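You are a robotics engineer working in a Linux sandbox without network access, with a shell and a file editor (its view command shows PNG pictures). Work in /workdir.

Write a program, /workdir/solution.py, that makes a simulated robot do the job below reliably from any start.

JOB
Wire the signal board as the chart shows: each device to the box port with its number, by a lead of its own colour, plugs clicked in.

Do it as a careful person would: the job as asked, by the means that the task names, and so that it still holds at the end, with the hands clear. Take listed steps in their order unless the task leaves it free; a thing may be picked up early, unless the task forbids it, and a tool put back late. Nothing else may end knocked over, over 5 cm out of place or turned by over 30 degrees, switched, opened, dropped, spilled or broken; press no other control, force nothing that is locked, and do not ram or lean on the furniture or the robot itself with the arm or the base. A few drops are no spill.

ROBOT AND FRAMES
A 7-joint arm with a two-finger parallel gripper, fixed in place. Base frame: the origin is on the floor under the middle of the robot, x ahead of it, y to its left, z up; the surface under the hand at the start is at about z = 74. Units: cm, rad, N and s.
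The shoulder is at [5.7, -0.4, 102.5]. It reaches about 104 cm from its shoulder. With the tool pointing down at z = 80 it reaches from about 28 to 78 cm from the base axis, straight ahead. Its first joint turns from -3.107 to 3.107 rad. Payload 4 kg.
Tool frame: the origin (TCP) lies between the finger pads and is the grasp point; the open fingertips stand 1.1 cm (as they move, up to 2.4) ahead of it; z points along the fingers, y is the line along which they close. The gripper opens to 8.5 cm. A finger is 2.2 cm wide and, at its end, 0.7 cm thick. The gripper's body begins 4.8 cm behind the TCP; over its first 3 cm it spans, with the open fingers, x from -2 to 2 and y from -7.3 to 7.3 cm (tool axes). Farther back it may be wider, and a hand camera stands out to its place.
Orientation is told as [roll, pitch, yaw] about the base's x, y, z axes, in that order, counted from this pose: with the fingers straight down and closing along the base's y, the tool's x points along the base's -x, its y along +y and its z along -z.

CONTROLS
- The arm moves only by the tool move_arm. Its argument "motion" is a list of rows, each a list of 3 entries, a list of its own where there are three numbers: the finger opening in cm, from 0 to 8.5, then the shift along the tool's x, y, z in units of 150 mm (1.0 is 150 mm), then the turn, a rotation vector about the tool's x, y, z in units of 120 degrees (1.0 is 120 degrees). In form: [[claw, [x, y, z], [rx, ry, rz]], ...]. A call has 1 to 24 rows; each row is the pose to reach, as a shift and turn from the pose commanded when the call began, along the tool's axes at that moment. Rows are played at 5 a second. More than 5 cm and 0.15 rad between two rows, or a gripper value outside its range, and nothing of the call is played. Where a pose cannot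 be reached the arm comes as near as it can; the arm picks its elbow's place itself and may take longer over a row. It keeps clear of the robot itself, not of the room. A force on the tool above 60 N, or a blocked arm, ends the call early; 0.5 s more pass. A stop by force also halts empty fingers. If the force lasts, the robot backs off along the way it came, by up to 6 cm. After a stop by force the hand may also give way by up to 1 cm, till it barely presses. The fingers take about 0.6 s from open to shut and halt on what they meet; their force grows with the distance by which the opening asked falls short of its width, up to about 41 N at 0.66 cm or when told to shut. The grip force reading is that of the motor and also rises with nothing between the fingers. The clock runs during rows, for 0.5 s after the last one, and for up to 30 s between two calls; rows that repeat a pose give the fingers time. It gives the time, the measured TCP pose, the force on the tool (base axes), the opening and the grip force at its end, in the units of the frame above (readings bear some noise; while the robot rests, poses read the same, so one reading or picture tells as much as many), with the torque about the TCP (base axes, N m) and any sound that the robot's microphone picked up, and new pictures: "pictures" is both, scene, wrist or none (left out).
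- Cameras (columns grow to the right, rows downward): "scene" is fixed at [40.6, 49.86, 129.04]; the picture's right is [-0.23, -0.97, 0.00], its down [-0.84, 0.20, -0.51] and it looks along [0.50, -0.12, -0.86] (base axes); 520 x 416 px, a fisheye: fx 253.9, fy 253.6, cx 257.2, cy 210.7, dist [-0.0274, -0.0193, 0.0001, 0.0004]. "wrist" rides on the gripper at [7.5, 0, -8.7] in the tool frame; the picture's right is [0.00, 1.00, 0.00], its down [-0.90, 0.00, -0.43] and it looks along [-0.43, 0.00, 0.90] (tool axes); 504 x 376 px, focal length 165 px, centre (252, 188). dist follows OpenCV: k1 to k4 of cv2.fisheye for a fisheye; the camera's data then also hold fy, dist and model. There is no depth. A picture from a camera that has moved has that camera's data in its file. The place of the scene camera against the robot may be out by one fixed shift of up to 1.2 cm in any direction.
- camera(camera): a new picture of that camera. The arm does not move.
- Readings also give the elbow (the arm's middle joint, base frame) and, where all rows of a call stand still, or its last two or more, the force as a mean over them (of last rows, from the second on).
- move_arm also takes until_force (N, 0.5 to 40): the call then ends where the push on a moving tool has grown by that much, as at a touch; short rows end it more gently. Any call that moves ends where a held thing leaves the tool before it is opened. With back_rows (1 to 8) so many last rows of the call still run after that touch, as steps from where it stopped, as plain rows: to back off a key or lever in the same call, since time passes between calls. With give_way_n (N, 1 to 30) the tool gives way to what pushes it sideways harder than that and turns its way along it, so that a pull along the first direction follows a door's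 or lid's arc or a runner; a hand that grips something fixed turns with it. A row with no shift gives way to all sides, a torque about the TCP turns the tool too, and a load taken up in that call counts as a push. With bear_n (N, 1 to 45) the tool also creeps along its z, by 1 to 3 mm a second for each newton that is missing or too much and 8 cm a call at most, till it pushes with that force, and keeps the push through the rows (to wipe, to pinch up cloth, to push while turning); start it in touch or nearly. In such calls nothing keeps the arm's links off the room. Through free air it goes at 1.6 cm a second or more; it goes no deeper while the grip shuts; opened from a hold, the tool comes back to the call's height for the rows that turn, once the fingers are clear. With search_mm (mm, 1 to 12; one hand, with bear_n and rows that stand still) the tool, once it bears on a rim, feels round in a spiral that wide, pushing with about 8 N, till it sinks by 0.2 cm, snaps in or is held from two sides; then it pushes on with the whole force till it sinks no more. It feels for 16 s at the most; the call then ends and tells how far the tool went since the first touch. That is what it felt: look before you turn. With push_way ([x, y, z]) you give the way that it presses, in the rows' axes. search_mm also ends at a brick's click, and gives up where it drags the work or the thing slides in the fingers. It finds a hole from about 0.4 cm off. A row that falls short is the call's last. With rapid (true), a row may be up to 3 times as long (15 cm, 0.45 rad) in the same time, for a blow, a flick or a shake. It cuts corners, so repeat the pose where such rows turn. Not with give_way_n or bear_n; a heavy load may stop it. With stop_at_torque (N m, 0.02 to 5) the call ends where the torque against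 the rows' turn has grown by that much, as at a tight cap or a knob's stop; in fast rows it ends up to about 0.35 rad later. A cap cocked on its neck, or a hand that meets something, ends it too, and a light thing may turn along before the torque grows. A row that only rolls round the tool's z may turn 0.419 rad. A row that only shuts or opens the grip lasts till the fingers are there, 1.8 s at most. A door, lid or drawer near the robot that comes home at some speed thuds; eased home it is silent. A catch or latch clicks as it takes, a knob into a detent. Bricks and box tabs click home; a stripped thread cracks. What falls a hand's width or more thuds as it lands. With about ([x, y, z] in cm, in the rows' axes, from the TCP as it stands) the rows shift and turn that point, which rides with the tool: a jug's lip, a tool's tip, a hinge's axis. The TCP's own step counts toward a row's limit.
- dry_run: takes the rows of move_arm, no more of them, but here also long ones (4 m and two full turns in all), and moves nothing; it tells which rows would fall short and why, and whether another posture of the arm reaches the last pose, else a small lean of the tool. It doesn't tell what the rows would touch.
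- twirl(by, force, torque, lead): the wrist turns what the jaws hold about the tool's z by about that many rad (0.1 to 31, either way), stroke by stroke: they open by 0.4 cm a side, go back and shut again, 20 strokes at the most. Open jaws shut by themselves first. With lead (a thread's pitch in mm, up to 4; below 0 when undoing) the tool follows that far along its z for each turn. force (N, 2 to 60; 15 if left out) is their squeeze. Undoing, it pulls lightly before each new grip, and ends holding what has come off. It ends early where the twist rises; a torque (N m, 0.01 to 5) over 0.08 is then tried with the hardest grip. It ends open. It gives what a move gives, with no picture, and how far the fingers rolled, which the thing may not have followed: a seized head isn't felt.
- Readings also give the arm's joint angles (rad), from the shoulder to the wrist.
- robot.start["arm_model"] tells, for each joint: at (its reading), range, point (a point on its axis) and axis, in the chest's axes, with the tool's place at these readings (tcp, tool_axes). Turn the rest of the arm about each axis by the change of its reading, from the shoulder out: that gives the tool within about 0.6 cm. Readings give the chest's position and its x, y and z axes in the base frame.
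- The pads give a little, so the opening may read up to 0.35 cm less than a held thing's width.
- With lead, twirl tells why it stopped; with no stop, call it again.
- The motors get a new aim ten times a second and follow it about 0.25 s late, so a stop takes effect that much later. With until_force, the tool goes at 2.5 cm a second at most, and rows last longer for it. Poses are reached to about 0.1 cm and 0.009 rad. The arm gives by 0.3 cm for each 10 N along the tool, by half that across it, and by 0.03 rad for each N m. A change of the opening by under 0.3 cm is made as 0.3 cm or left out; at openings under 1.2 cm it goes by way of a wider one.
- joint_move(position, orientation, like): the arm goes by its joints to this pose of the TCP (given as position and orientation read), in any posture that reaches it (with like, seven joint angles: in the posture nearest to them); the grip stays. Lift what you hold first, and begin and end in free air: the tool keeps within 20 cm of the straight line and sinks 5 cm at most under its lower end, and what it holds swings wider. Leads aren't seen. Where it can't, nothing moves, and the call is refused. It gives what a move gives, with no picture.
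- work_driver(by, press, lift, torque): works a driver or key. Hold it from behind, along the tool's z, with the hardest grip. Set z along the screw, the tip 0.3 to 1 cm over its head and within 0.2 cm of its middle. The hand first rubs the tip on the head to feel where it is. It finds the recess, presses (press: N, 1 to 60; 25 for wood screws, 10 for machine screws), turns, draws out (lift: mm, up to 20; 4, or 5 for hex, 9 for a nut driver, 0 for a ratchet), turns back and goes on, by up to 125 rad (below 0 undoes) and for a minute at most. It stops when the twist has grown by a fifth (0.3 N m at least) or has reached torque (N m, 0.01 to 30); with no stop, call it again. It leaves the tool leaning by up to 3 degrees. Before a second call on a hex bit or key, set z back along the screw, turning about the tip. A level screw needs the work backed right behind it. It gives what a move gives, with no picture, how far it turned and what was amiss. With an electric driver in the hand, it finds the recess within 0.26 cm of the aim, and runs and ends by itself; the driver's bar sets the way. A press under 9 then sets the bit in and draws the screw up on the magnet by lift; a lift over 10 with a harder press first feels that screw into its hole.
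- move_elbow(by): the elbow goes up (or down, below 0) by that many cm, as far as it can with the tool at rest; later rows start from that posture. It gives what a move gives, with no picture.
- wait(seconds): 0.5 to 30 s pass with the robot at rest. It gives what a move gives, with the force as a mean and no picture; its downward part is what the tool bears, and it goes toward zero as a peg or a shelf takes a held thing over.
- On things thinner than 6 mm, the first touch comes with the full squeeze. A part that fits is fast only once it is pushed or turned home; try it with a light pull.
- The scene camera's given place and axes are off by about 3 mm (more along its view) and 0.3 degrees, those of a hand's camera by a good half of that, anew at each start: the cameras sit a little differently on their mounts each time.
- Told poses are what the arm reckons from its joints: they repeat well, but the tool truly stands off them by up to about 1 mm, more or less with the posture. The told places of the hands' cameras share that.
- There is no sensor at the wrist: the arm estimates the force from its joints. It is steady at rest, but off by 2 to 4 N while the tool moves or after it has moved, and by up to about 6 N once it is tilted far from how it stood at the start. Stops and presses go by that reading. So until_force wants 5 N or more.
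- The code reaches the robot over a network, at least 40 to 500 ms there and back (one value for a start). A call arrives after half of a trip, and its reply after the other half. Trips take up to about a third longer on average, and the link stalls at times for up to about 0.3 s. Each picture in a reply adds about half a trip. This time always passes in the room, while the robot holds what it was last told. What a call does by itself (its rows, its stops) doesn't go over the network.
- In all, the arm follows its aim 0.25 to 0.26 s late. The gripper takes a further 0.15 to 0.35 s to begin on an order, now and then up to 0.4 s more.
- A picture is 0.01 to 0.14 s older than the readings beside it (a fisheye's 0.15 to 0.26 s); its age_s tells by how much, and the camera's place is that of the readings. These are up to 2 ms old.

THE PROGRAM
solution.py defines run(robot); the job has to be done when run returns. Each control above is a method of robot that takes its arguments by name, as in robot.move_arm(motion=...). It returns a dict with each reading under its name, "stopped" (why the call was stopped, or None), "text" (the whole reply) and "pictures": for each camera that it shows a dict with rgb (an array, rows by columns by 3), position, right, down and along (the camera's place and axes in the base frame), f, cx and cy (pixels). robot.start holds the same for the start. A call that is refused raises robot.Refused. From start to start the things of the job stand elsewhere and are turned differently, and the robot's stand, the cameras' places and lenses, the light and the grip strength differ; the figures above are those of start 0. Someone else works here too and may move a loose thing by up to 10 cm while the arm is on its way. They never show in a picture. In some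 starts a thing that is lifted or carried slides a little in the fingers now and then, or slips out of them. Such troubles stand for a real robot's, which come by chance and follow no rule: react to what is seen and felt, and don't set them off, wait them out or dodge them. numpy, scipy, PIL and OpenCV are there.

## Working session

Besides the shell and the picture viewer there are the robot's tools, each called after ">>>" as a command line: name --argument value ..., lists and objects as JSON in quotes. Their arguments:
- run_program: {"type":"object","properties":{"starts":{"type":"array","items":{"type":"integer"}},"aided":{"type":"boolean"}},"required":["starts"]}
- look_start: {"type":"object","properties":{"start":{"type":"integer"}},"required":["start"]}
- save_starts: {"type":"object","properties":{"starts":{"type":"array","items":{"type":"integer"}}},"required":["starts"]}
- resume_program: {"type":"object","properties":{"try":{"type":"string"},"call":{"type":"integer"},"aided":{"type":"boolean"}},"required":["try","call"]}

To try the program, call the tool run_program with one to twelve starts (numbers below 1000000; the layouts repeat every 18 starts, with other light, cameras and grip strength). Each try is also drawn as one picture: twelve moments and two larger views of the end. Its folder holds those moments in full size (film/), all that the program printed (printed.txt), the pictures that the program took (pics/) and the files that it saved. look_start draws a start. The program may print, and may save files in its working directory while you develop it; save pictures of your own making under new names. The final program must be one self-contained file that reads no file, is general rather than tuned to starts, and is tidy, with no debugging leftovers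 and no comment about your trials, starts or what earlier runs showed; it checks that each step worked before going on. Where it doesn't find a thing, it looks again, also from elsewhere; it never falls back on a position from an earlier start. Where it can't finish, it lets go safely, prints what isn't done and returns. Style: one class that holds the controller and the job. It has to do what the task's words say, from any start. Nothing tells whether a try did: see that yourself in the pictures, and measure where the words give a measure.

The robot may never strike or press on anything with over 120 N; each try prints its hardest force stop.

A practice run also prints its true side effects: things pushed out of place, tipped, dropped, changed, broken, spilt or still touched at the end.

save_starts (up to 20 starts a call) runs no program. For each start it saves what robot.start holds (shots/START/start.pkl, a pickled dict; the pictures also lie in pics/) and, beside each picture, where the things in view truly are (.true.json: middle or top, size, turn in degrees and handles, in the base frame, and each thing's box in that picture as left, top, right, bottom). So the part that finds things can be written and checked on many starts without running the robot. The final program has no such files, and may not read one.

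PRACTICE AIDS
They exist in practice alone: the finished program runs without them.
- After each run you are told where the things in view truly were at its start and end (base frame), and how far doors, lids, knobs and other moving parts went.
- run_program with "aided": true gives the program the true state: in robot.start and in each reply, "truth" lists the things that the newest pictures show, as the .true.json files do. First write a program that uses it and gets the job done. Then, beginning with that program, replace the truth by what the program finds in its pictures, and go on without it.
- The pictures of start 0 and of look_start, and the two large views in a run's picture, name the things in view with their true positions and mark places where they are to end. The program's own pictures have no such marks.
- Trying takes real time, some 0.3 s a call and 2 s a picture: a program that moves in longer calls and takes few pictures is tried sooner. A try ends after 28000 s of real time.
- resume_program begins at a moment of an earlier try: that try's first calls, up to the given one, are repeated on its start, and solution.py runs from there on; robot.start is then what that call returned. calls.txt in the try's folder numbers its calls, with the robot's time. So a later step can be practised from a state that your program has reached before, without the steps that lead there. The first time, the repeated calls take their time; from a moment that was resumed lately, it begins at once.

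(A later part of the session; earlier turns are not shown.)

```bash
cd /workdir; cat src/30_pictures.py src/40_board.py
```

```text
    # -------------------------------------------------------------- pictures

    def read_camera_mount(self, picture):
        axes = np.column_stack([picture["right"], picture["down"], picture["along"]])
        self.mount = Record(position=self.axes.T @ (picture["position"] - self.position),
                            axes=Rotation.from_matrix(self.axes.T @ axes).as_matrix())

    def shoot(self):
        """A wrist picture with the tool's pose and a mask of what the hand does not hide."""
        reply = self.robot.camera(camera="wrist")
        if "position" in reply:
            self.note(reply)
        picture = reply["pictures"]["wrist"]
        rgb = np.asarray(picture["rgb"], np.float32)
        rows, columns = np.indices(rgb.shape[:2])
        free = rows < picture["cy"] + 4 + 0.6 * np.maximum(np.abs(columns - picture["cx"]) - 50, 0)
        return Record(rgb=rgb, free=free.astype(np.float32), f=picture["f"], tcp=self.position, tool=self.axes, tints={},
                      centre=np.array([picture["cx"], picture["cy"]]) - 0.5)

    def eye(self, shot, mount=None):
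        mount = mount or self.mount
        return shot.tcp + shot.tool @ mount.position, shot.tool @ mount.axes

    def project(self, shot, points, mount=None):
        position, axes = self.eye(shot, mount)
        local = (points - position) @ axes
        return shot.centre + shot.f * local[..., :2] / np.maximum(local[..., 2:], 1e-3)

    def rays(self, shot, pixels):
        flat = (pixels - shot.centre) / shot.f
        return unit(np.concatenate([flat, np.ones_like(flat[..., :1])], -1) @ self.eye(shot)[1].T)

    def look(self, target, distance, heading, lean=0.0, strict=1.0):
        """Takes a picture of a point from about this distance and attitude; None if it can't."""
        shots = self.look_from([target], distance, heading, lean, strict)
        return shots and shots[0]

    def look_from(self, targets, distance, heading, lean, strict):
        """Takes a picture of each point, all in one attitude; None if it can't."""
        wishes = np.column_stack(grid([0, -0.5, 0.5, -1.0, 1.0, -1.6, 1.6], [0, 0.25, 0.5, 0.75, -0.25],
                                      [0, -0.25, 0.25, -0.5, 0.5], [0, 4, 9]))
        axes = attitude(np.array([heading, lean, 0]) + wishes[:, :3])
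        offsets = -(distance + wishes[:, 3:]) * axes[:, :, 2] - axes @ self.mount.position
        cost = strict * np.abs(wishes) @ [1.2, 3.0, 3.0, 0.25]
        order = np.argsort(cost)
        for batch in (order[:60], order):
            total = cost[batch] + np.max([self.pose_cost(target + offsets[batch], axes[batch], READY, margin=2.0)
                                          for target in targets], 0)
            if total.min() < cost[batch].max() + 1:
                break
        for k in batch[np.argsort(total)[:min(3, np.isfinite(total).sum())]]:
            shots = []
            for target in targets:
                if self.travel(target + offsets[k], axes[k], rest=2):
                    shots.append(self.shoot())
            if len(shots) == len(targets):
                return shots
        return None

    # ----------------------------------------------------------------- board

    @staticmethod
    def slot_v(slot):
        return PITCH * ((SLOTS - 1) / 2 - slot)

    def socket_local(self, socket):
        row, slot = socket
        return np.array([PORT_U if row == "port" else 0.0, self.slot_v(slot), 0.0])

    def socket_point(self, socket):
        return self.from_board(self.socket_local(socket))

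    @staticmethod
    def saturation(rgb):
        return (rgb.max(-1) - rgb.min(-1)) / (rgb.max(-1) + 10)

    def spot_board(self, shot):
        """Rough board pose from one picture, by matching its pattern from above; None if unseen."""
        scale = 3.0
        u, v = np.meshgrid(np.arange(-6, 12, 1 / scale), np.arange(-21, 21, 1 / scale), indexing="ij")
        across = np.abs((v + PITCH / 2) % PITCH - PITCH / 2)
        in_row = np.abs(v) < PITCH * SLOTS / 2
        device = in_row & (across < DEVICE_SPAN[2]) & (u > DEVICE_SPAN[0]) & (u < DEVICE_SPAN[1])
        label = in_row & (across < LABEL_SIZE / 2) & (
            np.minimum(np.abs(u - PORT_LABEL_U), np.abs(u - DEVICE_LABEL_U)) < LABEL_SIZE / 2)
        box = in_row & (u > BOX_SPAN[0]) & (u < BOX_SPAN[1])
        grey = np.where(label, 0.7, np.where(box, 0.15, np.where(device, 0.5, np.where(in_row, 0.45, 0.8))))
        patterns = [cv2.GaussianBlur(p.astype(np.float32), (0, 0), 1) for p in (grey, device & ~label)]
        a, b = np.meshgrid(np.arange(-38, 38, 1 / scale), np.arange(-55, 55, 1 / scale), indexing="ij")
        images = (shot.rgb.mean(-1) * shot.free / 255, self.saturation(shot.rgb) * shot.free)
        best = (0.9, None)
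        for height in self.table + BOARD_HEIGHT + np.array([0.0, -2.0, 2.0]):
            for heading in np.radians(np.arange(-30, 31, 2)):
                axes = turn(heading * UP)
                points = np.array([60.0, 0, height]) + np.stack([a, b, 0 * a], -1) @ axes.T
                pixels = self.project(shot, points)
                score = sum(correlate(sample(image, pixels), pattern, 0.04) for image, pattern in zip(images, patterns))
                peak = np.unravel_index(np.argmax(score), score.shape)
                if score[peak] > best[0]:
                    best = (score[peak], Record(origin=points[peak] + axes @ [6, 21, 0], axes=axes))
        return best[1]

    def patch(self, shot, image, centre, half, scale):
        """The image as seen from above on a square of the board's top, far side up."""
        steps = np.arange(half * scale, -half * scale - 1, -1) / scale
        u, v = np.meshgrid(steps, steps, indexing="ij")
        return sample(image, self.project(shot, self.from_board(centre + np.stack([u, v, 0 * u], -1))))

    def sight_marks(self, shot, search):
        """Pairs of a board point and its pixel, for the labels and holes that show clearly."""
        scale, pairs = 20, []
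        pale = 1 - self.saturation(shot.rgb)
        bright = shot.rgb.mean(-1) / np.percentile(shot.rgb, 95)
        steps = np.arange(-34, 35) / scale
        u, v = np.meshgrid(steps, steps)
        inset, radius = LABEL_SIZE / 2 - np.maximum(np.abs(u), np.abs(v)), np.hypot(u, v)[16:-16, 16:-16]
        square, disc = (edge * np.exp(-(edge / 0.16) ** 2) for edge in (inset, 0.5 - radius))
        ring = (1 - ((radius - 0.47) / 0.15) ** 2) * np.exp(-0.5 * ((radius - 0.47) / 0.15) ** 2)
        for row, image, pattern, floor in ((PORT_LABEL_U, bright, square, 0.1), (DEVICE_LABEL_U, pale, square, 0.1),
                                           (0.0, pale, disc, 0.1), (PORT_U, bright, ring, 0.02)):
            for slot in range(SLOTS):
                point, half = np.array([row, self.slot_v(slot), 0]), len(pattern) // 2 / scale + search
                if self.patch(shot, shot.free, point, half, 2).min() < 0.9:
                    continue
                score = correlate(self.patch(shot, image, point, half, scale), pattern, floor)
                offset, height = peak(score)
                if offset is not None and height > 0.1:
                    seen = point + np.append(len(score) // 2 - offset, 0) / scale
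                    pairs.append((point, self.project(shot, self.from_board(seen))))
        return pairs

    def feel_height(self):
        """The height of the box's top, by a light touch of the shut fingers; None if there is none."""
        spot = self.from_board([PORT_U - 1.2, self.slot_v(3.5), 0]) + FINGER_END * UP
        axes = attitude([heading_of(spot), 0.0, 0.0])
        self.opening = 1.3
        felt = None
        if self.travel(spot + 2.0 * UP, axes, rest=2):
            self.glide(spot + 0.8 * UP, rest=1)
            if not self.glide(spot - 1.2 * UP, step=0.15, until_force=6):
                felt = self.position[2] - FINGER_END
            self.glide(spot + 5 * UP, opening=READY)
        return felt

    def calibrate(self, shots, height):
        """Fits the board's pose and the camera's mount to the marks in these pictures and the felt height."""
        mount, board, change = self.mount, self.board, np.zeros(10)

        def misfit(change, views):
            self.mount = Record(position=mount.position + mount.axes @ change[:3], axes=mount.axes @ turn(change[3:6]))
            self.board = Record(origin=board.origin + change[6:9], axes=turn(change[9] * UP) @ board.axes)
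            errors = [(self.project(shot, self.from_board(points)) - pixels).ravel() for shot, points, pixels in views]
            errors.append(np.full(9, 0.0 if height is None else (self.board.origin[2] - height) / 0.06))
            return np.concatenate([np.concatenate(errors) / 0.8, change[:3] / [0.15, 0.15, 0.35], change[3:6] / 0.002])

        for search in (1.1, 0.4):
            sighted = [(shot, self.sight_marks(shot, search)) for shot in shots]
            views = [(shot, *map(np.array, zip(*pairs))) for shot, pairs in sighted if pairs]
            if sum(len(points) for _, points, _ in views) < 50:
                return False
            change = least_squares(misfit, change, loss="soft_l1", args=(views,)).x
            errors = misfit(change, views)
        self.table = self.board.origin[2] - BOARD_HEIGHT
        return np.median(np.abs(errors)) < 0.7

    def find_chart(self, shot):
        """Places the chart, as an obstacle, by its row of coloured tiles."""
        image = self.saturation(shot.rgb) * shot.free
        slope, width = np.arange(0.5, 13, 0.5), np.arange(-60, 60, 0.5)
        tiles = np.outer((slope > CHART_TILES[0]) & (slope < CHART_TILES[1]),
                         np.abs(np.arange(-22, 22.1, 0.5)) < CHART_TILES[2]).astype(np.float32)
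        distances, best = np.arange(14, 56, 0.7), 0.5
        for heading in np.radians(np.arange(-40, 41, 2.5)):
            axes = self.board.axes @ turn(heading * UP) @ turn([0, CHART_LEAN, 0])
            feet = self.from_board([0, 0, -BOARD_HEIGHT]) + np.outer(distances, np.cross(axes[:, 1], UP))
            points = feet[:, None, None] + slope[:, None, None] * axes[:, 2] + width[:, None] * axes[:, 1]
            strips = sample(image, self.project(shot, points)).reshape(-1, len(width))
            score = correlate(strips, tiles, 0.1)[::len(slope)]
            row, column = np.unravel_index(np.argmax(score), score.shape)
            if score[row, column] > best:
                best = score[row, column]
                self.chart = Record(origin=feet[row] + (width[column] + 22) * axes[:, 1], axes=axes,
                                    low=(-0.8, -CHART_SIZE[0] / 2 - 1, -12), high=(16, CHART_SIZE[0] / 2 + 1, CHART_SIZE[1] + 1))
        return best > 0.5

    def read_table(self, shot):
        """Notes the table's tint, as the neutral colour, and where its front edge runs."""
        u, v = np.meshgrid(np.arange(PLATE_SPAN[0] - 1, -45, -0.25), np.arange(-40, 40, 0.5), indexing="ij")
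        pixels = self.project(shot, self.from_board(np.stack([u, v, 0 * u - BOARD_HEIGHT], -1)))
        colour = np.median(sample(shot.rgb, pixels), axis=1)
        near = np.median(colour[:20], axis=0)
        self.white = near / near.mean()
        beyond = np.abs(colour - near).mean(1) > 0.3 * near.mean()
        self.edge = u[np.argmax(beyond) if beyond.any() else -1, 0]

    def read_wiring(self, shots):
        """One wire for each device: its socket, the port with the same number and its colour."""
        likeness, votes, tints = np.zeros((SLOTS, SLOTS)), np.zeros((SLOTS, SLOTS)), np.zeros((SLOTS, len(COLOURS)))
        for shot in shots:
            def label(row, slot, half):
                point = np.array([row, self.slot_v(slot), 0])
                if self.patch(shot, shot.free, point, LABEL_SIZE / 2, 4).min() > 0.9:
                    return self.patch(shot, shot.rgb.mean(-1), point, half, 10)
                return None

            ports = [label(PORT_LABEL_U, slot, 1.0) for slot in range(SLOTS)]
            for slot in range(SLOTS):
                device = label(DEVICE_LABEL_U, slot, 1.2)
                if device is None:
                    continue
                top = self.from_board([[-0.9, self.slot_v(slot) + side, 0] for side in (-0.9, 0.9)])
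                tints[slot] += [sample(self.tint(shot, colour), self.project(shot, top)).sum() for colour in COLOURS]
                for number, port in enumerate(ports):
                    if port is not None:
                        likeness[slot, number] += correlate(device, port, 2.0).max()
                        votes[slot, number] += 1
        likeness /= np.maximum(votes, 1)
        numbers = linear_sum_assignment(-likeness)[1]
        if likeness[np.arange(SLOTS), numbers].min() < 0.75 or tints.max(1).min() < 1:
            return None
        return [Record(device=("device", slot), port=("port", int(number)), colour=COLOURS[np.argmax(tints[slot])],
                       end=None, bend=0, others=[])
                for slot, number in enumerate(numbers)]
```

```bash
cd /workdir; cat src/50_plugs.py
```

```text
    # ----------------------------------------------------------------- plugs

    def tint(self, shot, colour):
        """How surely each pixel has this colour of lead, or is as "dark" as a pin, from 0 to 1."""
        if colour not in shot.tints:
            red, green, blue = np.moveaxis(shot.rgb / self.white, -1, 0)
            top = np.maximum(np.maximum(red, green), blue)
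            light = np.percentile(top[shot.free > 0], 80)
            if colour == "dark":
                shot.tints[colour] = ramp(top / light, 0.75, 0.25).astype(np.float32)
            else:
                excess = {"yellow": np.minimum(red - blue, 1.3 * (green - blue)) - 1.5 * np.maximum(green - red, 0),
                          "blue": np.minimum(blue - red, 1.7 * (blue - green)),
                          "red": np.minimum(red - blue, 1.3 * (red - green) - 0.6 * np.maximum(green - blue, 0))}[colour]
                shot.tints[colour] = ramp(excess / (top + 0.1 * light), 0.12, 0.5).astype(np.float32)
        return shot.tints[colour]

    def from_above(self, shot, image, middle, reach, scale, height):
        """The image laid on a level square at that height, and the places of its cells."""
        steps = np.arange(-reach * scale, reach * scale + 1) / scale
        x, y = np.meshgrid(steps + middle[0], steps + middle[1], indexing="ij")
        points = np.stack([x, y, 0 * x + height], -1)
        return sample(image, self.project(shot, points)), points

    def plug_score(self, shot, colour, centres, ways):
        """How much each pose looks like a plug in the picture: about 1 for a clear one."""
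        sight = unit(centres - self.eye(shot)[0])
        side = unit(np.cross(ways, sight))
        frame = np.stack([ways, side, np.cross(ways, side)], -2)

        def mean(name, spots):
            pixels = self.project(shot, centres[..., None, :] + np.array(spots) @ frame)
            return (sample(self.tint(shot, name), pixels) * sample(shot.free, pixels)).mean(-1)

        barrel = mean(colour, [(s, k, np.sqrt(0.64 - k * k)) for s in (-0.85, 0, 0.85) for k in (-0.55, 0, 0.55)])
        beside = mean(colour, [(s, k, 0) for s in (-0.8, 0, 0.8) for k in (-1.2, 1.2)] + [(-2.2, -0.9, 0), (-2.2, 0.9, 0)])
        nut = mean(colour, [(1.75, -0.3, 0.7), (1.75, 0.3, 0.7), (2.7, 0, 0.3)])
        boot = mean(colour, [(-1.8, 0, 0.3), (-2.3, 0, 0.2)])
        pin = mean("dark", [(2.6, 0, 0.3), (2.9, 0, 0.2)])
        around = mean("dark", [(2.9, -1.0, 0), (2.9, 1.0, 0)])
        return barrel * (0.45 + 0.15 * boot + 0.4 * pin) - 0.4 * beside - 0.4 * nut - 0.1 * around

    def spot_plugs(self, shot, colours=COLOURS, height=None):
        """The plugs in one picture, taken to lie level at this height."""
        scale, found = 5, []
        height = self.table + PLUG_RADIUS if height is None else height
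        eye = self.eye(shot)[0]
        middle = eye + shot.tool[:, 2] * (eye[2] - height) / max(-shot.tool[2, 2], 0.5)
        ways = level(np.radians(np.arange(0, 360, 10)))
        shifts = np.array([(x, y, 0) for x in np.arange(-0.8, 0.81, 0.2) for y in np.arange(-0.8, 0.81, 0.2)])
        for colour in colours:
            view, points = self.from_above(shot, self.tint(shot, colour) * shot.free, middle, 36, scale, height)
            depth = cv2.distanceTransform((view > 0.45).astype(np.uint8), cv2.DIST_L2, 5) / scale
            depth[(depth > 1.9) | (length(points - eye) > 2.0 * (eye[2] - height)) | self.hidden(points, eye)] = 0
            for _ in range(24):
                cell = np.unravel_index(np.argmax(depth), depth.shape)
                if depth[cell] < 0.55:
                    break
                depth[length(points - points[cell]) < 1.5] = 0
                centres, tried = np.broadcast_arrays(points[cell] + shifts[:, None], ways)
                score = self.plug_score(shot, colour, centres, tried)
                best = np.unravel_index(np.argmax(score), score.shape)
                if score[best] > 0.55:
                    found.append(Record(colour=colour, centre=centres[best], way=tried[best], score=score[best]))
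        return self.distinct(found)

    def hidden(self, points, eye):
        """Which points the devices or the chart cover, seen from the eye."""
        covered = np.zeros(points.shape[:-1], bool)
        start, ends = self.to_board(eye), self.to_board(points)
        for height in (0.0, -1.0, -2.0, -3.0):
            crossing = start + (ends - start) * ((height - start[2]) / (ends[..., 2:] - start[2]))
            covered |= ((np.abs(crossing[..., 1]) < PITCH * SLOTS / 2) & (crossing[..., 0] < DEVICE_SPAN[1])
                        & (crossing[..., 0] > DEVICE_SPAN[0] - (1.0 if height < 0 else 0)) & (ends[..., 2] < height))
        if self.chart is not None:
            start, ends = ((p - self.chart.origin) @ self.chart.axes for p in (eye, points))
            crossing = start + (ends - start) * (start[0] / (start[0] - ends[..., :1] - 1e-6))
            covered |= (ends[..., 0] > 0) & (np.abs(crossing[..., 1]) < CHART_SIZE[0] / 2)
        return covered | (np.abs(self.to_board(points)[..., 1]) > 62)

    @staticmethod
    def distinct(plugs):
        kept = []
        for plug in sorted(plugs, key=lambda p: -p.score):
            if all(length(plug.centre - other.centre) > 1.45 for other in kept):
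                kept.append(plug)
        return kept

    def outline_distance(self, shot, pixels, centre, way, part):
        """Signed distance, in pixels, from the outline of one part of a plug."""
        frame = axes_from(way, np.cross(way, centre - self.eye(shot)[0]))
        circle = level(np.arange(16) * np.pi / 8) @ frame.T
        rims = self.project(shot, np.concatenate([centre + place * way + radius * circle for place, radius in part]))
        corners = rims[cv2.convexHull(rims.astype(np.float32), returnPoints=False)[:, 0]]
        normals = unit(np.roll(corners, -1, 0) - corners) @ [[0, -1], [1, 0]]
        return (pixels @ normals.T - (corners * normals).sum(1)).max(1)

    def fit_plug(self, shots, plug, stiffness, side=None):
        """Fits a plug's outline to the pictures.

        Its pose changes along, across and above itself, then in yaw and pitch; the
        stiffness tells how firmly each of these five is held to the given pose.
        """
        side = unit(np.cross(UP, plug.way)) if side is None else side
        frame = np.array([plug.way, side, np.cross(plug.way, side)])

        def pose(change):
            return plug.centre + change[:3] @ frame, unit(frame[0] + change[3:] @ frame[1:] / TIP)

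        def misfit(change, views):
            centre, way = pose(change)
            errors = [change * stiffness]
            for shot, pixels, tint, dark, weight in views:
                barrel, boot, nut, pin = (ramp(self.outline_distance(shot, pixels, centre, way, part), 1.2, -1.2)
                                          for part in (BARREL, BOOT, NUT, PIN))
                facing = np.dot(way, self.eye(shot)[0] - centre) > 0
                body = np.maximum(barrel, boot) * (1 - nut * facing)
                errors += [weight[0] * (body - tint), weight[1] * (1 - nut) * (pin - dark)]
            return np.concatenate(errors)

        change = np.zeros(5)
        for margin in (0.7, 0.35):
            centre, way = pose(change)
            views = []
            for shot in shots:
                size = shot.f / np.dot(centre - self.eye(shot)[0], self.eye(shot)[1][:, 2])
                steps = np.arange(-int(5 * size), 5 * size, max(1, int(size / 7)))
                pixels = np.round(self.project(shot, centre)) + np.stack(np.meshgrid(steps, steps), -1).reshape(-1, 2)
                gap = [self.outline_distance(shot, pixels, centre, way, part) / size for part in (BARREL, NUT, PIN)]
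                weight = np.array([gap[0] < margin, (gap[2] < margin) & (gap[1] > 0.1) & (gap[0] > 0.1)])
                weight = weight * sample(shot.free, pixels) * (steps[1] - steps[0]) * 7 / size
                used = weight.any(0)
                if used.any():
                    views.append((shot, pixels[used], *(sample(self.tint(shot, name), pixels[used])
                                                        for name in (plug.colour, "dark")), weight[:, used]))
            change = least_squares(misfit, change, args=(views,), loss="soft_l1", f_scale=0.5, max_nfev=12, xtol=1e-3).x
        centre, way = pose(change)
        score = min(self.plug_score(shot, plug.colour, centre, way) for shot in shots)
        return Record(colour=plug.colour, centre=centre, way=way, score=score, change=change)

    def measure(self, shots, colour, around, reach):
        """The plugs of this colour near a point, in any attitude, from two pictures."""
        def best_of(centres, ways):
            centres, ways = np.broadcast_arrays(centres[:, None], ways)
            score = sum(self.plug_score(shot, colour, centres, ways) for shot in shots) / len(shots)
            score[centres[..., 2] + TIP * ways[..., 2] < self.table] = 0
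            best = np.unravel_index(np.argmax(score), score.shape)
            return Record(colour=colour, centre=centres[best], way=ways[best], score=score[best])

        def directions(headings, pitches):
            headings, pitches = grid(headings, pitches)
            return np.cos(pitches)[:, None] * level(headings) + np.sin(pitches)[:, None] * UP

        eye, height = self.eye(shots[0])[0], self.table + PLUG_RADIUS
        view, points = self.from_above(shots[0], self.tint(shots[0], colour) * shots[0].free, around, int(reach) + 4, 5, height)
        depth = cv2.distanceTransform((view > 0.45).astype(np.uint8), cv2.DIST_L2, 5) / 5
        solid = cv2.erode(self.tint(shots[1], colour), np.ones((5, 5)))
        shifts = np.column_stack(grid(*[[-0.6, -0.3, 0, 0.3, 0.6]] * 2, [-0.3, 0, 0.3]))
        found = []
        for _ in range(40):
            cell = np.unravel_index(np.argmax(depth), depth.shape)
            if depth[cell] < 0.55:
                break
            depth[length(points - points[cell]) < 1.0] = 0
            centres = points[cell] + np.outer(np.arange(0, 9, 0.35), (eye - points[cell]) / (eye[2] - height))
            centres = centres[(sample(solid, self.project(shots[1], centres)) > 0.5) & (self.fixture_gap(centres) > 0.3)
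                              & (length((centres - around)[:, :2]) < reach + 1)]
            if len(centres):
                plug = best_of(centres, directions(np.radians(np.arange(0, 360, 15)), np.radians(np.arange(-75, 31, 15))))
                if plug.score > 0.35:
                    near = np.array([-0.15, 0, 0.15])
                    found.append(best_of(plug.centre + shifts, directions(heading_of(plug.way) + near, np.arcsin(plug.way[2]) + near)))
        plugs = [self.fit_plug(shots, plug, 1.0) for plug in self.distinct(found)[:5] if plug.score > 0.55]
        for k, plug in enumerate(plugs):
            if plug.centre[2] < height + 0.15 and abs(plug.way[2]) < 0.1:
                flat = Record(colour=colour, centre=np.append(plug.centre[:2], height), way=level(heading_of(plug.way)))
                plugs[k] = self.fit_plug(shots, flat, np.array([1, 1, 1000, 1, 1000]))
        return self.distinct([plug for plug in plugs if plug.score > 0.7 and self.fixture_gap(plug.centre) > 0.3])

    def in_clear_view(self, shot, points):
        eye = self.eye(shot)[0]
        pixels = self.project(shot, points)
        inside = (np.abs(pixels - shot.centre) < shot.centre - 12).all(-1) & (sample(shot.free, pixels - [0, -10]) > 0.9)
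        return inside & (length(points - eye) < 1.7 * (eye[2] - self.table)) & ~self.hidden(points, eye)

    def take_stock(self, shot):
        """Brings the list of loose plugs and the map of what lies on the table up to date."""
        found = [plug for plug in self.spot_plugs(shot) if plug.score > 0.65]
        unseen = [plug for plug in self.loose if not self.in_clear_view(shot, plug.centre)]
        self.loose = self.distinct(found + unseen)
        coloured = cv2.dilate(np.max([self.tint(shot, colour) for colour in COLOURS], 0), np.ones((3, 3)))
        seen = self.in_clear_view(shot, self.ground)
        self.clutter[seen] = sample(coloured, self.project(shot, self.ground[seen])) > 0.5
        return found

    def room_at(self, points):
        """Distance on the table to the nearest lead seen there."""
        room = cv2.distanceTransform((~self.clutter).astype(np.uint8), cv2.DIST_L2, 5) * 0.4
        return sample(room, (points - self.ground[0, 0]) @ self.board.axes[:, 1::-1] / 0.4)
```

```bash
cd /workdir; cat src/60_grasp.py src/70_insert.py
```

```text
    # -------------------------------------------------------------- grasping

    @staticmethod
    def grasp_poses(centres, ways, leans, flips, skews, rolls, bites):
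        """Tool poses that pinch a plug's barrel with a corner of the pads.

        The fingers lean towards the camera's side, which is that of the plug's tip
        or, flipped, of its tail; they may be skewed and rolled against the plug,
        and they reach past its axis by the bite.
        """
        pitch = np.arcsin(np.clip(ways[..., 2], -1, 1)) * (1 - 2 * flips)
        heading = heading_of(ways) + np.pi * flips + skews
        axes = (attitude(np.stack([heading, pitch, rolls], -1)) @ DOWN_AXES
                @ attitude(np.stack([0 * leans, leans, 0 * leans], -1)))
        slope = np.maximum(np.abs(np.sin(leans)), 1e-6)
        inward = np.minimum(bites / slope / 2, FINGER_HALF_WIDTH)
        spot = np.stack([np.sign(leans) * (inward - FINGER_HALF_WIDTH), 0 * leans,
                         FINGER_END - (bites - inward * slope) / np.cos(leans)], -1)
        return centres - (axes @ spot[..., None])[..., 0], axes

    def pose_cost(self, positions, axes, opening, margin=0.0, floor=0.1):
        """Cost of hand poses by reach and clearance; inf where one is not possible."""
        points, radii = self.hand_at(positions, axes, opening, with_plug=False)
        gap = self.fixture_gap(points) - radii - margin
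        low = points[..., 2] - radii - self.table - 1.5 * margin
        cost = np.full(len(positions), np.inf)
        free = (gap[:, :PADS].min(1) > 0.1) & (gap[:, PADS:].min(1) > 0.4) & (low.min(1) > floor)
        if free.any():
            joints, awkward = self.postures(positions[free], axes[free])
            cost[free] = (awkward + np.where(self.arm_gap(joints) > 1, 0, np.inf) + ramp(gap[free].min(1), 1.2, 0)
                          + 0.4 * self.tangle(points[free], radii).max(1))
        return cost

    def plan_grasp(self, plug, for_plugging):
        """The best grasp of a plug, either fit for plugging it in or just for moving it."""
        raised = plug.centre[2] > self.table + PLUG_RADIUS + 0.2
        opening = READY - 0.3 * raised
        if for_plugging:
            leans, flips, places = np.radians([50, 54, 46, 42] + [38] * int(raised)), [0], [GRIP_PLACE]
            skews, rolls, bites = ([0, -10, 10], range(-180, 180, 15), [BITE, 0.9, 1.2]) if raised else ([0], [0], [BITE])
        else:
            leans, flips, places = np.radians([0, -25, 25, 45, 55]), [0, 1], [0, 1.3]
            skews, rolls, bites = (([0], range(-180, 180, 20), [0.4, 0.9]) if raised else
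                                   ([0, -12, 12, -24, 24, -34, 34], [0, -9, 9], [BITE, 0.35]))
        leans, flips, places, skews, rolls, bites = grid(leans, flips, places, np.radians(skews), np.radians(rolls), bites)
        wish = ((4 if for_plugging else 0.5) * np.abs(leans - leans[0]) + places - places[0] + 4 * np.abs(skews)
                + 2.5 * np.abs(rolls) * length(plug.way[:2]) + 2 * (bites.max() - bites))
        positions, axes = self.grasp_poses(plug.centre + np.outer(places, plug.way), plug.way, leans, flips, skews, rolls, bites)
        cost = wish + self.pose_cost(positions, axes, opening)
        best = int(np.argmin(cost))
        if cost[best] > 8:
            return None
        return Record(position=positions[best], axes=axes[best], cost=cost[best] + self.crowding(plug), for_plugging=for_plugging, flat=not raised,
                      opening=opening + 2.0 * abs(skews[best]), info=np.array([*np.degrees([leans[best], skews[best], rolls[best]]), bites[best], places[best]]))

    def any_grasp(self, plug):
        return self.plan_grasp(plug, True) or self.plan_grasp(plug, False)

    def bend_of(self, plug):
        """1 where the lead's other plug lies to the right of this one, -1 to the left, 0 if unknown."""
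        right = np.cross(plug.way, UP)
        mates = [other.centre - plug.centre for other in self.loose if other.colour == plug.colour
                 and 1.5 < length(other.centre - plug.centre) < 7 and other.way @ plug.way > 0.6]
        return np.sign(min(mates, key=lambda m: abs(m @ plug.way) + abs(length(m) - 3.4)) @ right) if mates else 0

    def crowding(self, plug):
        """Grows with the leads that lie where the fingers would close on this plug."""
        side = unit(np.cross(UP, plug.way))
        spots = np.array([plug.centre + s * plug.way + k * side for s in (-1.2, -0.4, 0.4, 1.2) for k in (-2.0, -1.5, 1.5, 2.0)])
        return 8 * np.mean(self.room_at(spots) < 0.15)

    def inspect(self, colour, point, side, reach, heading, base):
        """The plugs of this colour within reach of a point, measured from two places."""
        shots = self.look_from([point - base * side, point + base * side], 16 + 0.5 * reach, heading, 0.2, 0.6)
        if shots is None:
            return []
        self.take_stock(shots[1])
        plugs = self.measure(shots, colour, point, reach)
        for plug in plugs:
            self.trace("measured", self.to_board(plug.centre) + [0, 0, 4], np.degrees([heading_of(plug.way), np.arcsin(plug.way[2])]), plug.score)
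        return plugs

    def forget(self, plug):
        self.loose = [other for other in self.loose if length((other.centre - plug.centre)[:2]) > 1.5]

    def feel_table(self):
        """Lowers the fingertips till they are just clear of the table, and gives its height."""
        position, axes = self.aim
        self.glide(position - 0.6 * UP, step=0.08, until_force=5.5)
        points, radii = self.hand_at(self.position, self.axes, self.opening)
        height = (points[:, 2] - radii).min()
        if height > self.table + 0.25:
            raise Trouble("the fingers met something beside the plug")
        self.glide(np.append(position[:2], self.position[2] + 0.08), axes)
        return height

    def take(self, plug, grasp):
        """Pinches a measured plug and lifts it a little."""
        self.misses.append(plug.centre.copy())
        self.opening = grasp.opening
        fingers = grasp.axes[:, 2]
        back = unit(0.8 * unit(plug.way * (plug.way @ fingers) - fingers) - fingers + 0.5 * UP)
        if not self.travel(grasp.position + 6 * back, grasp.axes):
            raise Trouble("the plug is out of reach")
        self.glide(grasp.position + 1.2 * back, step=1.2)
        if not self.glide(grasp.position, step=0.3, rest=1, until_force=9) and length(self.position - grasp.position) > 0.3:
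            raise Trouble("the fingers met something beside the plug")
        if grasp.flat and grasp.for_plugging:
            plug.centre[2] += self.feel_table() - self.table
        self.trace("closing")
        width = self.grip(0.0)
        way = self.axes.T @ plug.way
        centre = self.axes.T @ (plug.centre - self.position)
        self.trace("grip", width, self.reply["grip_force"], centre, way, grasp.info, np.degrees(angles_of(self.axes)))
        if abs(width - 2 * PLUG_RADIUS) > (0.16 if grasp.for_plugging else 0.5):
            raise Trouble("the fingers did not close on the plug alone")
        self.misses.pop()
        self.forget(plug)
        self.held = Record(colour=plug.colour, centre=centre * [1, 0, 1], way=unit(way * [1, 0, 1]))
        self.glide(grasp.position + 3 * UP, step=1.0)
        self.check_hold()

    def check_hold(self):
        if abs(self.reply["grip_width"] - 2 * PLUG_RADIUS) > 0.5:
            raise Trouble("the plug slipped out of the fingers")

    def release(self):
        self.grip(READY)
        self.held = None

    def set_down(self, centres, ways, cost):
        """Lets go of the held plug in the best of these poses that the hand can give it."""
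        held = self.held
        order = np.argsort(cost)[:150]
        centres, ways, cost = centres[order], ways[order], cost[order]
        zero = np.zeros(len(order))
        cost += self.pose_cost(*self.grasp_poses(centres, ways, zero + np.radians(50), zero, zero, zero, zero + BITE), READY)
        flipped = held.way[0] < 0
        lean = np.pi / 2 - np.arctan2(abs(held.way[0]), held.way[2]) + np.arcsin(ways[:, 2])
        lean = np.minimum(lean, np.radians(56)) * (-1 if flipped else 1)
        axes = attitude(np.column_stack([heading_of(ways) + np.pi * flipped, lean, zero]))
        positions = centres - axes @ held.centre + 0.15 * UP
        cost += self.pose_cost(positions, axes, READY, floor=-1.5)
        for best in np.argsort(cost)[:3]:
            if np.isfinite(cost[best]) and self.travel(positions[best] + 3.5 * UP, axes[best]):
                self.glide(positions[best] + 1.5 * UP, step=1.0)
                self.glide(positions[best], step=0.3, until_force=7)
                self.release()
                self.glide(positions[best] + 2 * UP - 3 * axes[best][:, 2])
                self.trace("set down", self.to_board(centres[best]), np.degrees(heading_of(ways[best])), cost[best])
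                return Record(colour=held.colour, centre=centres[best], way=ways[best], score=0.7)
        raise Trouble("there is no place to lay the plug")

    def lay_within_reach(self):
        """Lays a loose lead's plug on a free spot where it can be taken for plugging."""
        start, way = self.position + self.axes @ self.held.centre, self.axes @ self.held.way
        now = heading_of(way) if abs(way[2]) < 0.9 else angles_of(self.axes)[0]
        u, v, heading = grid(np.arange(self.edge + 6, 24, 3.0), np.arange(-48, 49, 3.0), np.radians(np.arange(-100, 101, 20)))
        centres, ways = self.from_board(np.column_stack([u, v, 0 * u + PLUG_RADIUS - BOARD_HEIGHT])), level(heading)
        room = np.min([np.minimum(self.room_at(centres + s * ways), self.fixture_gap(centres + s * ways)) for s in (-4, -1, 2, 4)], 0)
        wrist = centres - 24 * ways - self.arm.point[0]
        cost = (length(centres - start) / 10 + 0.7 * np.abs(wrap(heading - now)) + 6 * ramp(room, 4.0, 1.5)
                + 8 * ramp(length(wrist[:, :2]), 62, 72) + 3 * ramp(length(centres[:, :2]), 62, 76)
                + sum(3 * ramp(self.to_board(centres + s * ways)[:, 0], self.edge + 11, self.edge + 2) for s in (-14, 2)))
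        return self.set_down(centres, ways, np.where(room > 1.5, cost, np.inf))

    def stand_free_end(self, anchor):
        """Stands the second plug on its tip in front of the board, pointing away from the first."""
        u, aside, skew = grid(self.lane() - np.array([1.0, 2.5]), np.arange(-10, 11, 2.0), [-0.3, 0, 0.3])
        tips = self.from_board(np.column_stack([u, self.slot_v(anchor[1]) + aside, 0 * u + 0.4 - BOARD_HEIGHT]))
        ways = unit(level(heading_of(tips - self.socket_point(anchor)) + skew) - 0.37 * UP)
        cost = length(tips - self.position) / 10 + np.abs(skew) + 6 * ramp(self.room_at(tips - 1.5 * ways), 4.0, 1.0)
        return self.set_down(tips - TIP * ways, ways, cost)

    # -------------------------------------------------------------- plugging

    def upright_poses(self, point, headings):
        """Tool poses that hold the plug pin down with its tip at the point."""
        held = self.held or USUAL_HOLD
        lean = -np.arctan2(held.way[0], held.way[2])
        axes = attitude(np.column_stack([headings, 0 * headings + lean, 0 * headings]))
        return point - axes @ (held.centre + TIP * held.way), axes

    def plan_insertion(self, socket, side=0):
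        """The heading from which the hand best reaches a socket, if need be from the given side."""
        headings = np.radians(np.arange(-175, 180, 5))
        positions, axes = self.upright_poses(self.socket_point(socket) - PIN_LENGTH * UP, headings)
        usual = -self.sweep * np.radians(90)
        cost = self.pose_cost(positions, axes, READY - 0.5) + 0.5 * self.pose_cost(positions + 5 * UP, axes, READY - 0.5)
        cost += np.abs(wrap(headings - usual)) + 3 * (side * headings < 0) + 3 * ramp(np.abs(headings), 1.4, 0.7)
        best = int(np.argmin(cost))
        self.trace("insertion", socket, np.degrees(headings[best]), cost[best])
        if not np.isfinite(cost[best]):
            raise Trouble("the socket cannot be reached")
        return headings[best]

    def hover(self, socket, heading, height):
        positions, axes = self.upright_poses(self.socket_point(socket) + height * UP, np.array([heading]))
        return self.station(positions[0], axes[0])

    def lane(self):
        return (self.edge + PLATE_SPAN[0]) / 2

    def carry_lead(self, socket, heading, bend):
        """Hoists a lead by its held plug, stands its free end in front of the board and goes to the device.

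        Gives the point on which the free end was stood.
        """
        goal = self.hover(socket, heading, 2.0)
        side = -np.sign(heading)
        offsets = np.arange(-4.0, 14.0)
        spots = np.column_stack([0 * offsets + self.lane() + 1 + 2.7 * bend * side, self.slot_v(socket[1]) + side * offsets, 0 * offsets - BOARD_HEIGHT])
        spot = spots[np.argmin(np.abs(offsets - 9) + 20 * ramp(self.room_at(self.from_board(spots)), 5.0, 0.0)), :2]
        along = heading_of(-side * self.board.axes[:, 1])
        slant = goal[4] + np.radians(42)
        inner = PLATE_SPAN[0] - 3

        def over(u, v, height, heading, lean):
            """The station from which the free end hangs over this spot."""
            offset = 7.5 * level(heading) - 1.3 * bend * level(heading - np.pi / 2)
            return np.array([*(self.from_board([u, v, height]) + offset), heading, lean, 0.0])

        def hoist(here):
            chains, extra = [], []
            u0, v0, _ = self.to_board(here[:3] - 7.5 * level(here[3]))
            beside = u0 > inner and abs(v0) > PLATE_SPAN[2]
            aside = np.sign(v0) * max(abs(v0), 30) if beside else v0
            for pull, tilt in zip(*grid([0.0, 0.3, 0.6, 1.0], [0.0, 0.4])):
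                hoisted = over(max(u0 + pull * (inner - u0), inner), aside, 30, here[3], slant + tilt)
                chain = [here, (here + hoisted) / 2 + [0, 0, 2, 0, 0, 0], hoisted]
                if beside:
                    chain.append(over(inner, aside, 30, (here[3] + along) / 2, slant))
                chains.append(chain + [over(*spot, 29, along, slant)])
                extra.append(20 * pull + 10 * tilt)
            return chains, np.array(extra)

        def land(here):
            stood = [over(*spot, height, along, goal[4] * share) for height, share in ((11, 1.0), (13, 0.7), (15, 0.3))]
            return [[here, low, goal + [0, 0, 2.5, 0, 0, 0], goal] for low in stood], np.array([0, 10, 20])

        if not self.take_route(hoist):
            raise Trouble("there is no way to the front of the board")
        self.note(self.robot.wait(seconds=3))
        self.trace("hanging")
        if not self.take_route(land, step=1.5):
            raise Trouble("there is no way to the device")
        return self.from_board([*spot, -BOARD_HEIGHT])

    def carry_free_end(self, anchor, socket, heading):
        """Takes the second plug over the first one to its socket."""
        goal = self.hover(socket, heading, 2.0)
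        base = self.socket_point(anchor)

        def plan(here):
            chains, extra = [], []
            for top, tilt in zip(*grid([18.0, 15.0, 12.0], [0.0, 0.3])):
                up = np.array([*here[:2], base[2] + 10, here[3], here[4] / 2, here[5] / 2])
                up[:2] += 0.2 * (base - here[:3])[:2]
                over = np.array([*(base + self.board.axes @ [-3, 0, top]), goal[3], tilt, 0])
                above = np.array([*goal[:2], base[2] + top - 3, goal[3], goal[4] / 2, 0])
                above[:2] += (2 * level(goal[3]) + 0.2 * (base - goal[:3]))[:2]
                chains.append([here, up, over, above, goal + [0, 0, 3, 0, 0, 0], goal])
                extra.append(3 * (18 - top) + 5 * tilt)
            return chains, np.array(extra)

        if not self.take_route(plan, rest=2):
            raise Trouble("there is no way to the socket")

    def tip_height(self, socket):
        tip = self.position + self.axes @ (self.held.centre + TIP * self.held.way)
        return tip[2] - self.socket_point(socket)[2]

    def peck(self, socket, position, axes, clear):
        """Lowers the pin lightly at one spot; gives how high its tip then is over the board."""
        over = position + clear * UP
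        lifted = np.append(self.aim[0][:2], over[2])
        self.play(self.line(lifted, axes, 1.0) + self.line(over, axes, 1.0, (lifted, axes)))
        self.glide(position + (clear - 1.3) * UP, step=0.12, until_force=6)
        return self.tip_height(socket)

    def find_hole(self, socket, heading):
        """Feels for the socket with the pin; gives the height at which the tip meets the board's top."""
        positions, axes = self.upright_poses(self.socket_point(socket), np.array([heading]))
        position, axes = positions[0], axes[0]
        out, across = level(heading), np.cross(UP, level(heading))
        surface = self.peck(socket, position - 1.4 * self.board.axes[:, 0], axes, 0.7)
        spots = np.column_stack(grid(np.arange(-4, 5), np.arange(-2, 3))).astype(float)
        spots[:, 0] += spots[:, 1] % 2 / 2
        spots *= [0.25, 0.21]
        tried = []
        for a, b in spots[np.argsort(np.hypot(spots[:, 0], 1.7 * spots[:, 1]), kind="stable")][:21]:
            shift = a * out + b * across
            height = self.peck(socket, position + shift, axes, surface + 0.3)
            tried.append(float(round(height - surface, 2)))
            if height < surface - 0.18:
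                self.trace("PECKS", socket, round(surface, 2), tried, np.array([a, b]))
                pivot = self.socket_point(socket) + (surface - 0.3) * UP
                tilt = turn(np.cross(UP, -0.5 * shift) / TIP)
                self.aim = (pivot + tilt @ (np.append((position + shift)[:2], self.position[2]) - pivot), tilt @ axes)
                return surface
        self.trace("pecks", surface, tried)
        raise Trouble("the pin did not find the socket")

    def push_home(self, socket, surface):
        """Pushes the plug in, rocking it in widening circles, as it jams unless it stands straight."""
        position, axes = self.aim
        straight = position + axes @ self.held.centre
        log = []
        for radius, force in ((0, 9), (0, 17), (0, 19), (0.22, 19), (0, 19), (0.32, 20), (0, 20), (0.42, 22), (0, 24), (0.3, 26)):
            drift = (self.position + self.axes @ self.held.centre - straight) * [1, 1, 0]
            if not log:
                drift *= 0
            sink = np.clip(0.07 * (force + self.idle - self.reply["ft_force"][2]), 0.05, 0.7)
            position = position - np.clip(0.6 * drift, -0.1, 0.1) - sink * UP
            circle = [(position + radius * level(a), axes) for a in np.linspace(0, 2.25 * np.pi, 10 * (radius > 0))]
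            self.play(self.line(position, axes, 0.25) + circle + [(position, axes)])
            log.append("%.2f/%.0f" % (self.tip_height(socket) - surface, self.reply["ft_force"][2] - self.idle))
            if self.clicked or self.tip_height(socket) < surface - PIN_LENGTH - 0.7:
                break
        self.trace("PUSH", self.clicked, " ".join(log), (self.position + self.axes @ self.held.centre - self.socket_point(socket))[:2], (straight - self.socket_point(socket))[:2])
        self.glide(self.position + 0.05 * UP, axes, step=0.5)
        return self.clicked

    def insert(self, socket, heading):
        """Plugs the held plug into a socket, lets go and backs away."""
        self.check_hold()
        self.idle = self.reply["ft_force"][2]
        self.clicked = False
        surface = self.find_hole(socket, heading)
        if not self.push_home(socket, surface):
            raise Trouble("the plug did not click in")
        self.seated.add(socket)
        self.grip(READY - 0.5)
        self.held = None
        position, axes = self.aim
        clear = (position - 3 * axes[:, 2] + 0.5 * level(heading), axes)
        self.play(self.line(*clear, step=1.5) + self.line(position - 9 * axes[:, 2] + 1.5 * level(heading), start=clear))
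        self.opening = READY

    def unplug(self, socket, colour):
        """Takes a plug out of its socket again, in a grasp fit for plugging."""
        self.seated.remove(socket)
        try:
            tip = self.socket_point(socket) - PIN_LENGTH * UP
            positions, axes = self.upright_poses(tip, np.array([self.plan_insertion(socket)]))
            self.take(Record(colour=colour, centre=tip + TIP * UP, way=-UP),
                      Record(position=positions[0], axes=axes[0], opening=READY, flat=False, for_plugging=True, info=0))
        except Trouble:
            self.seated.add(socket)
            raise
```

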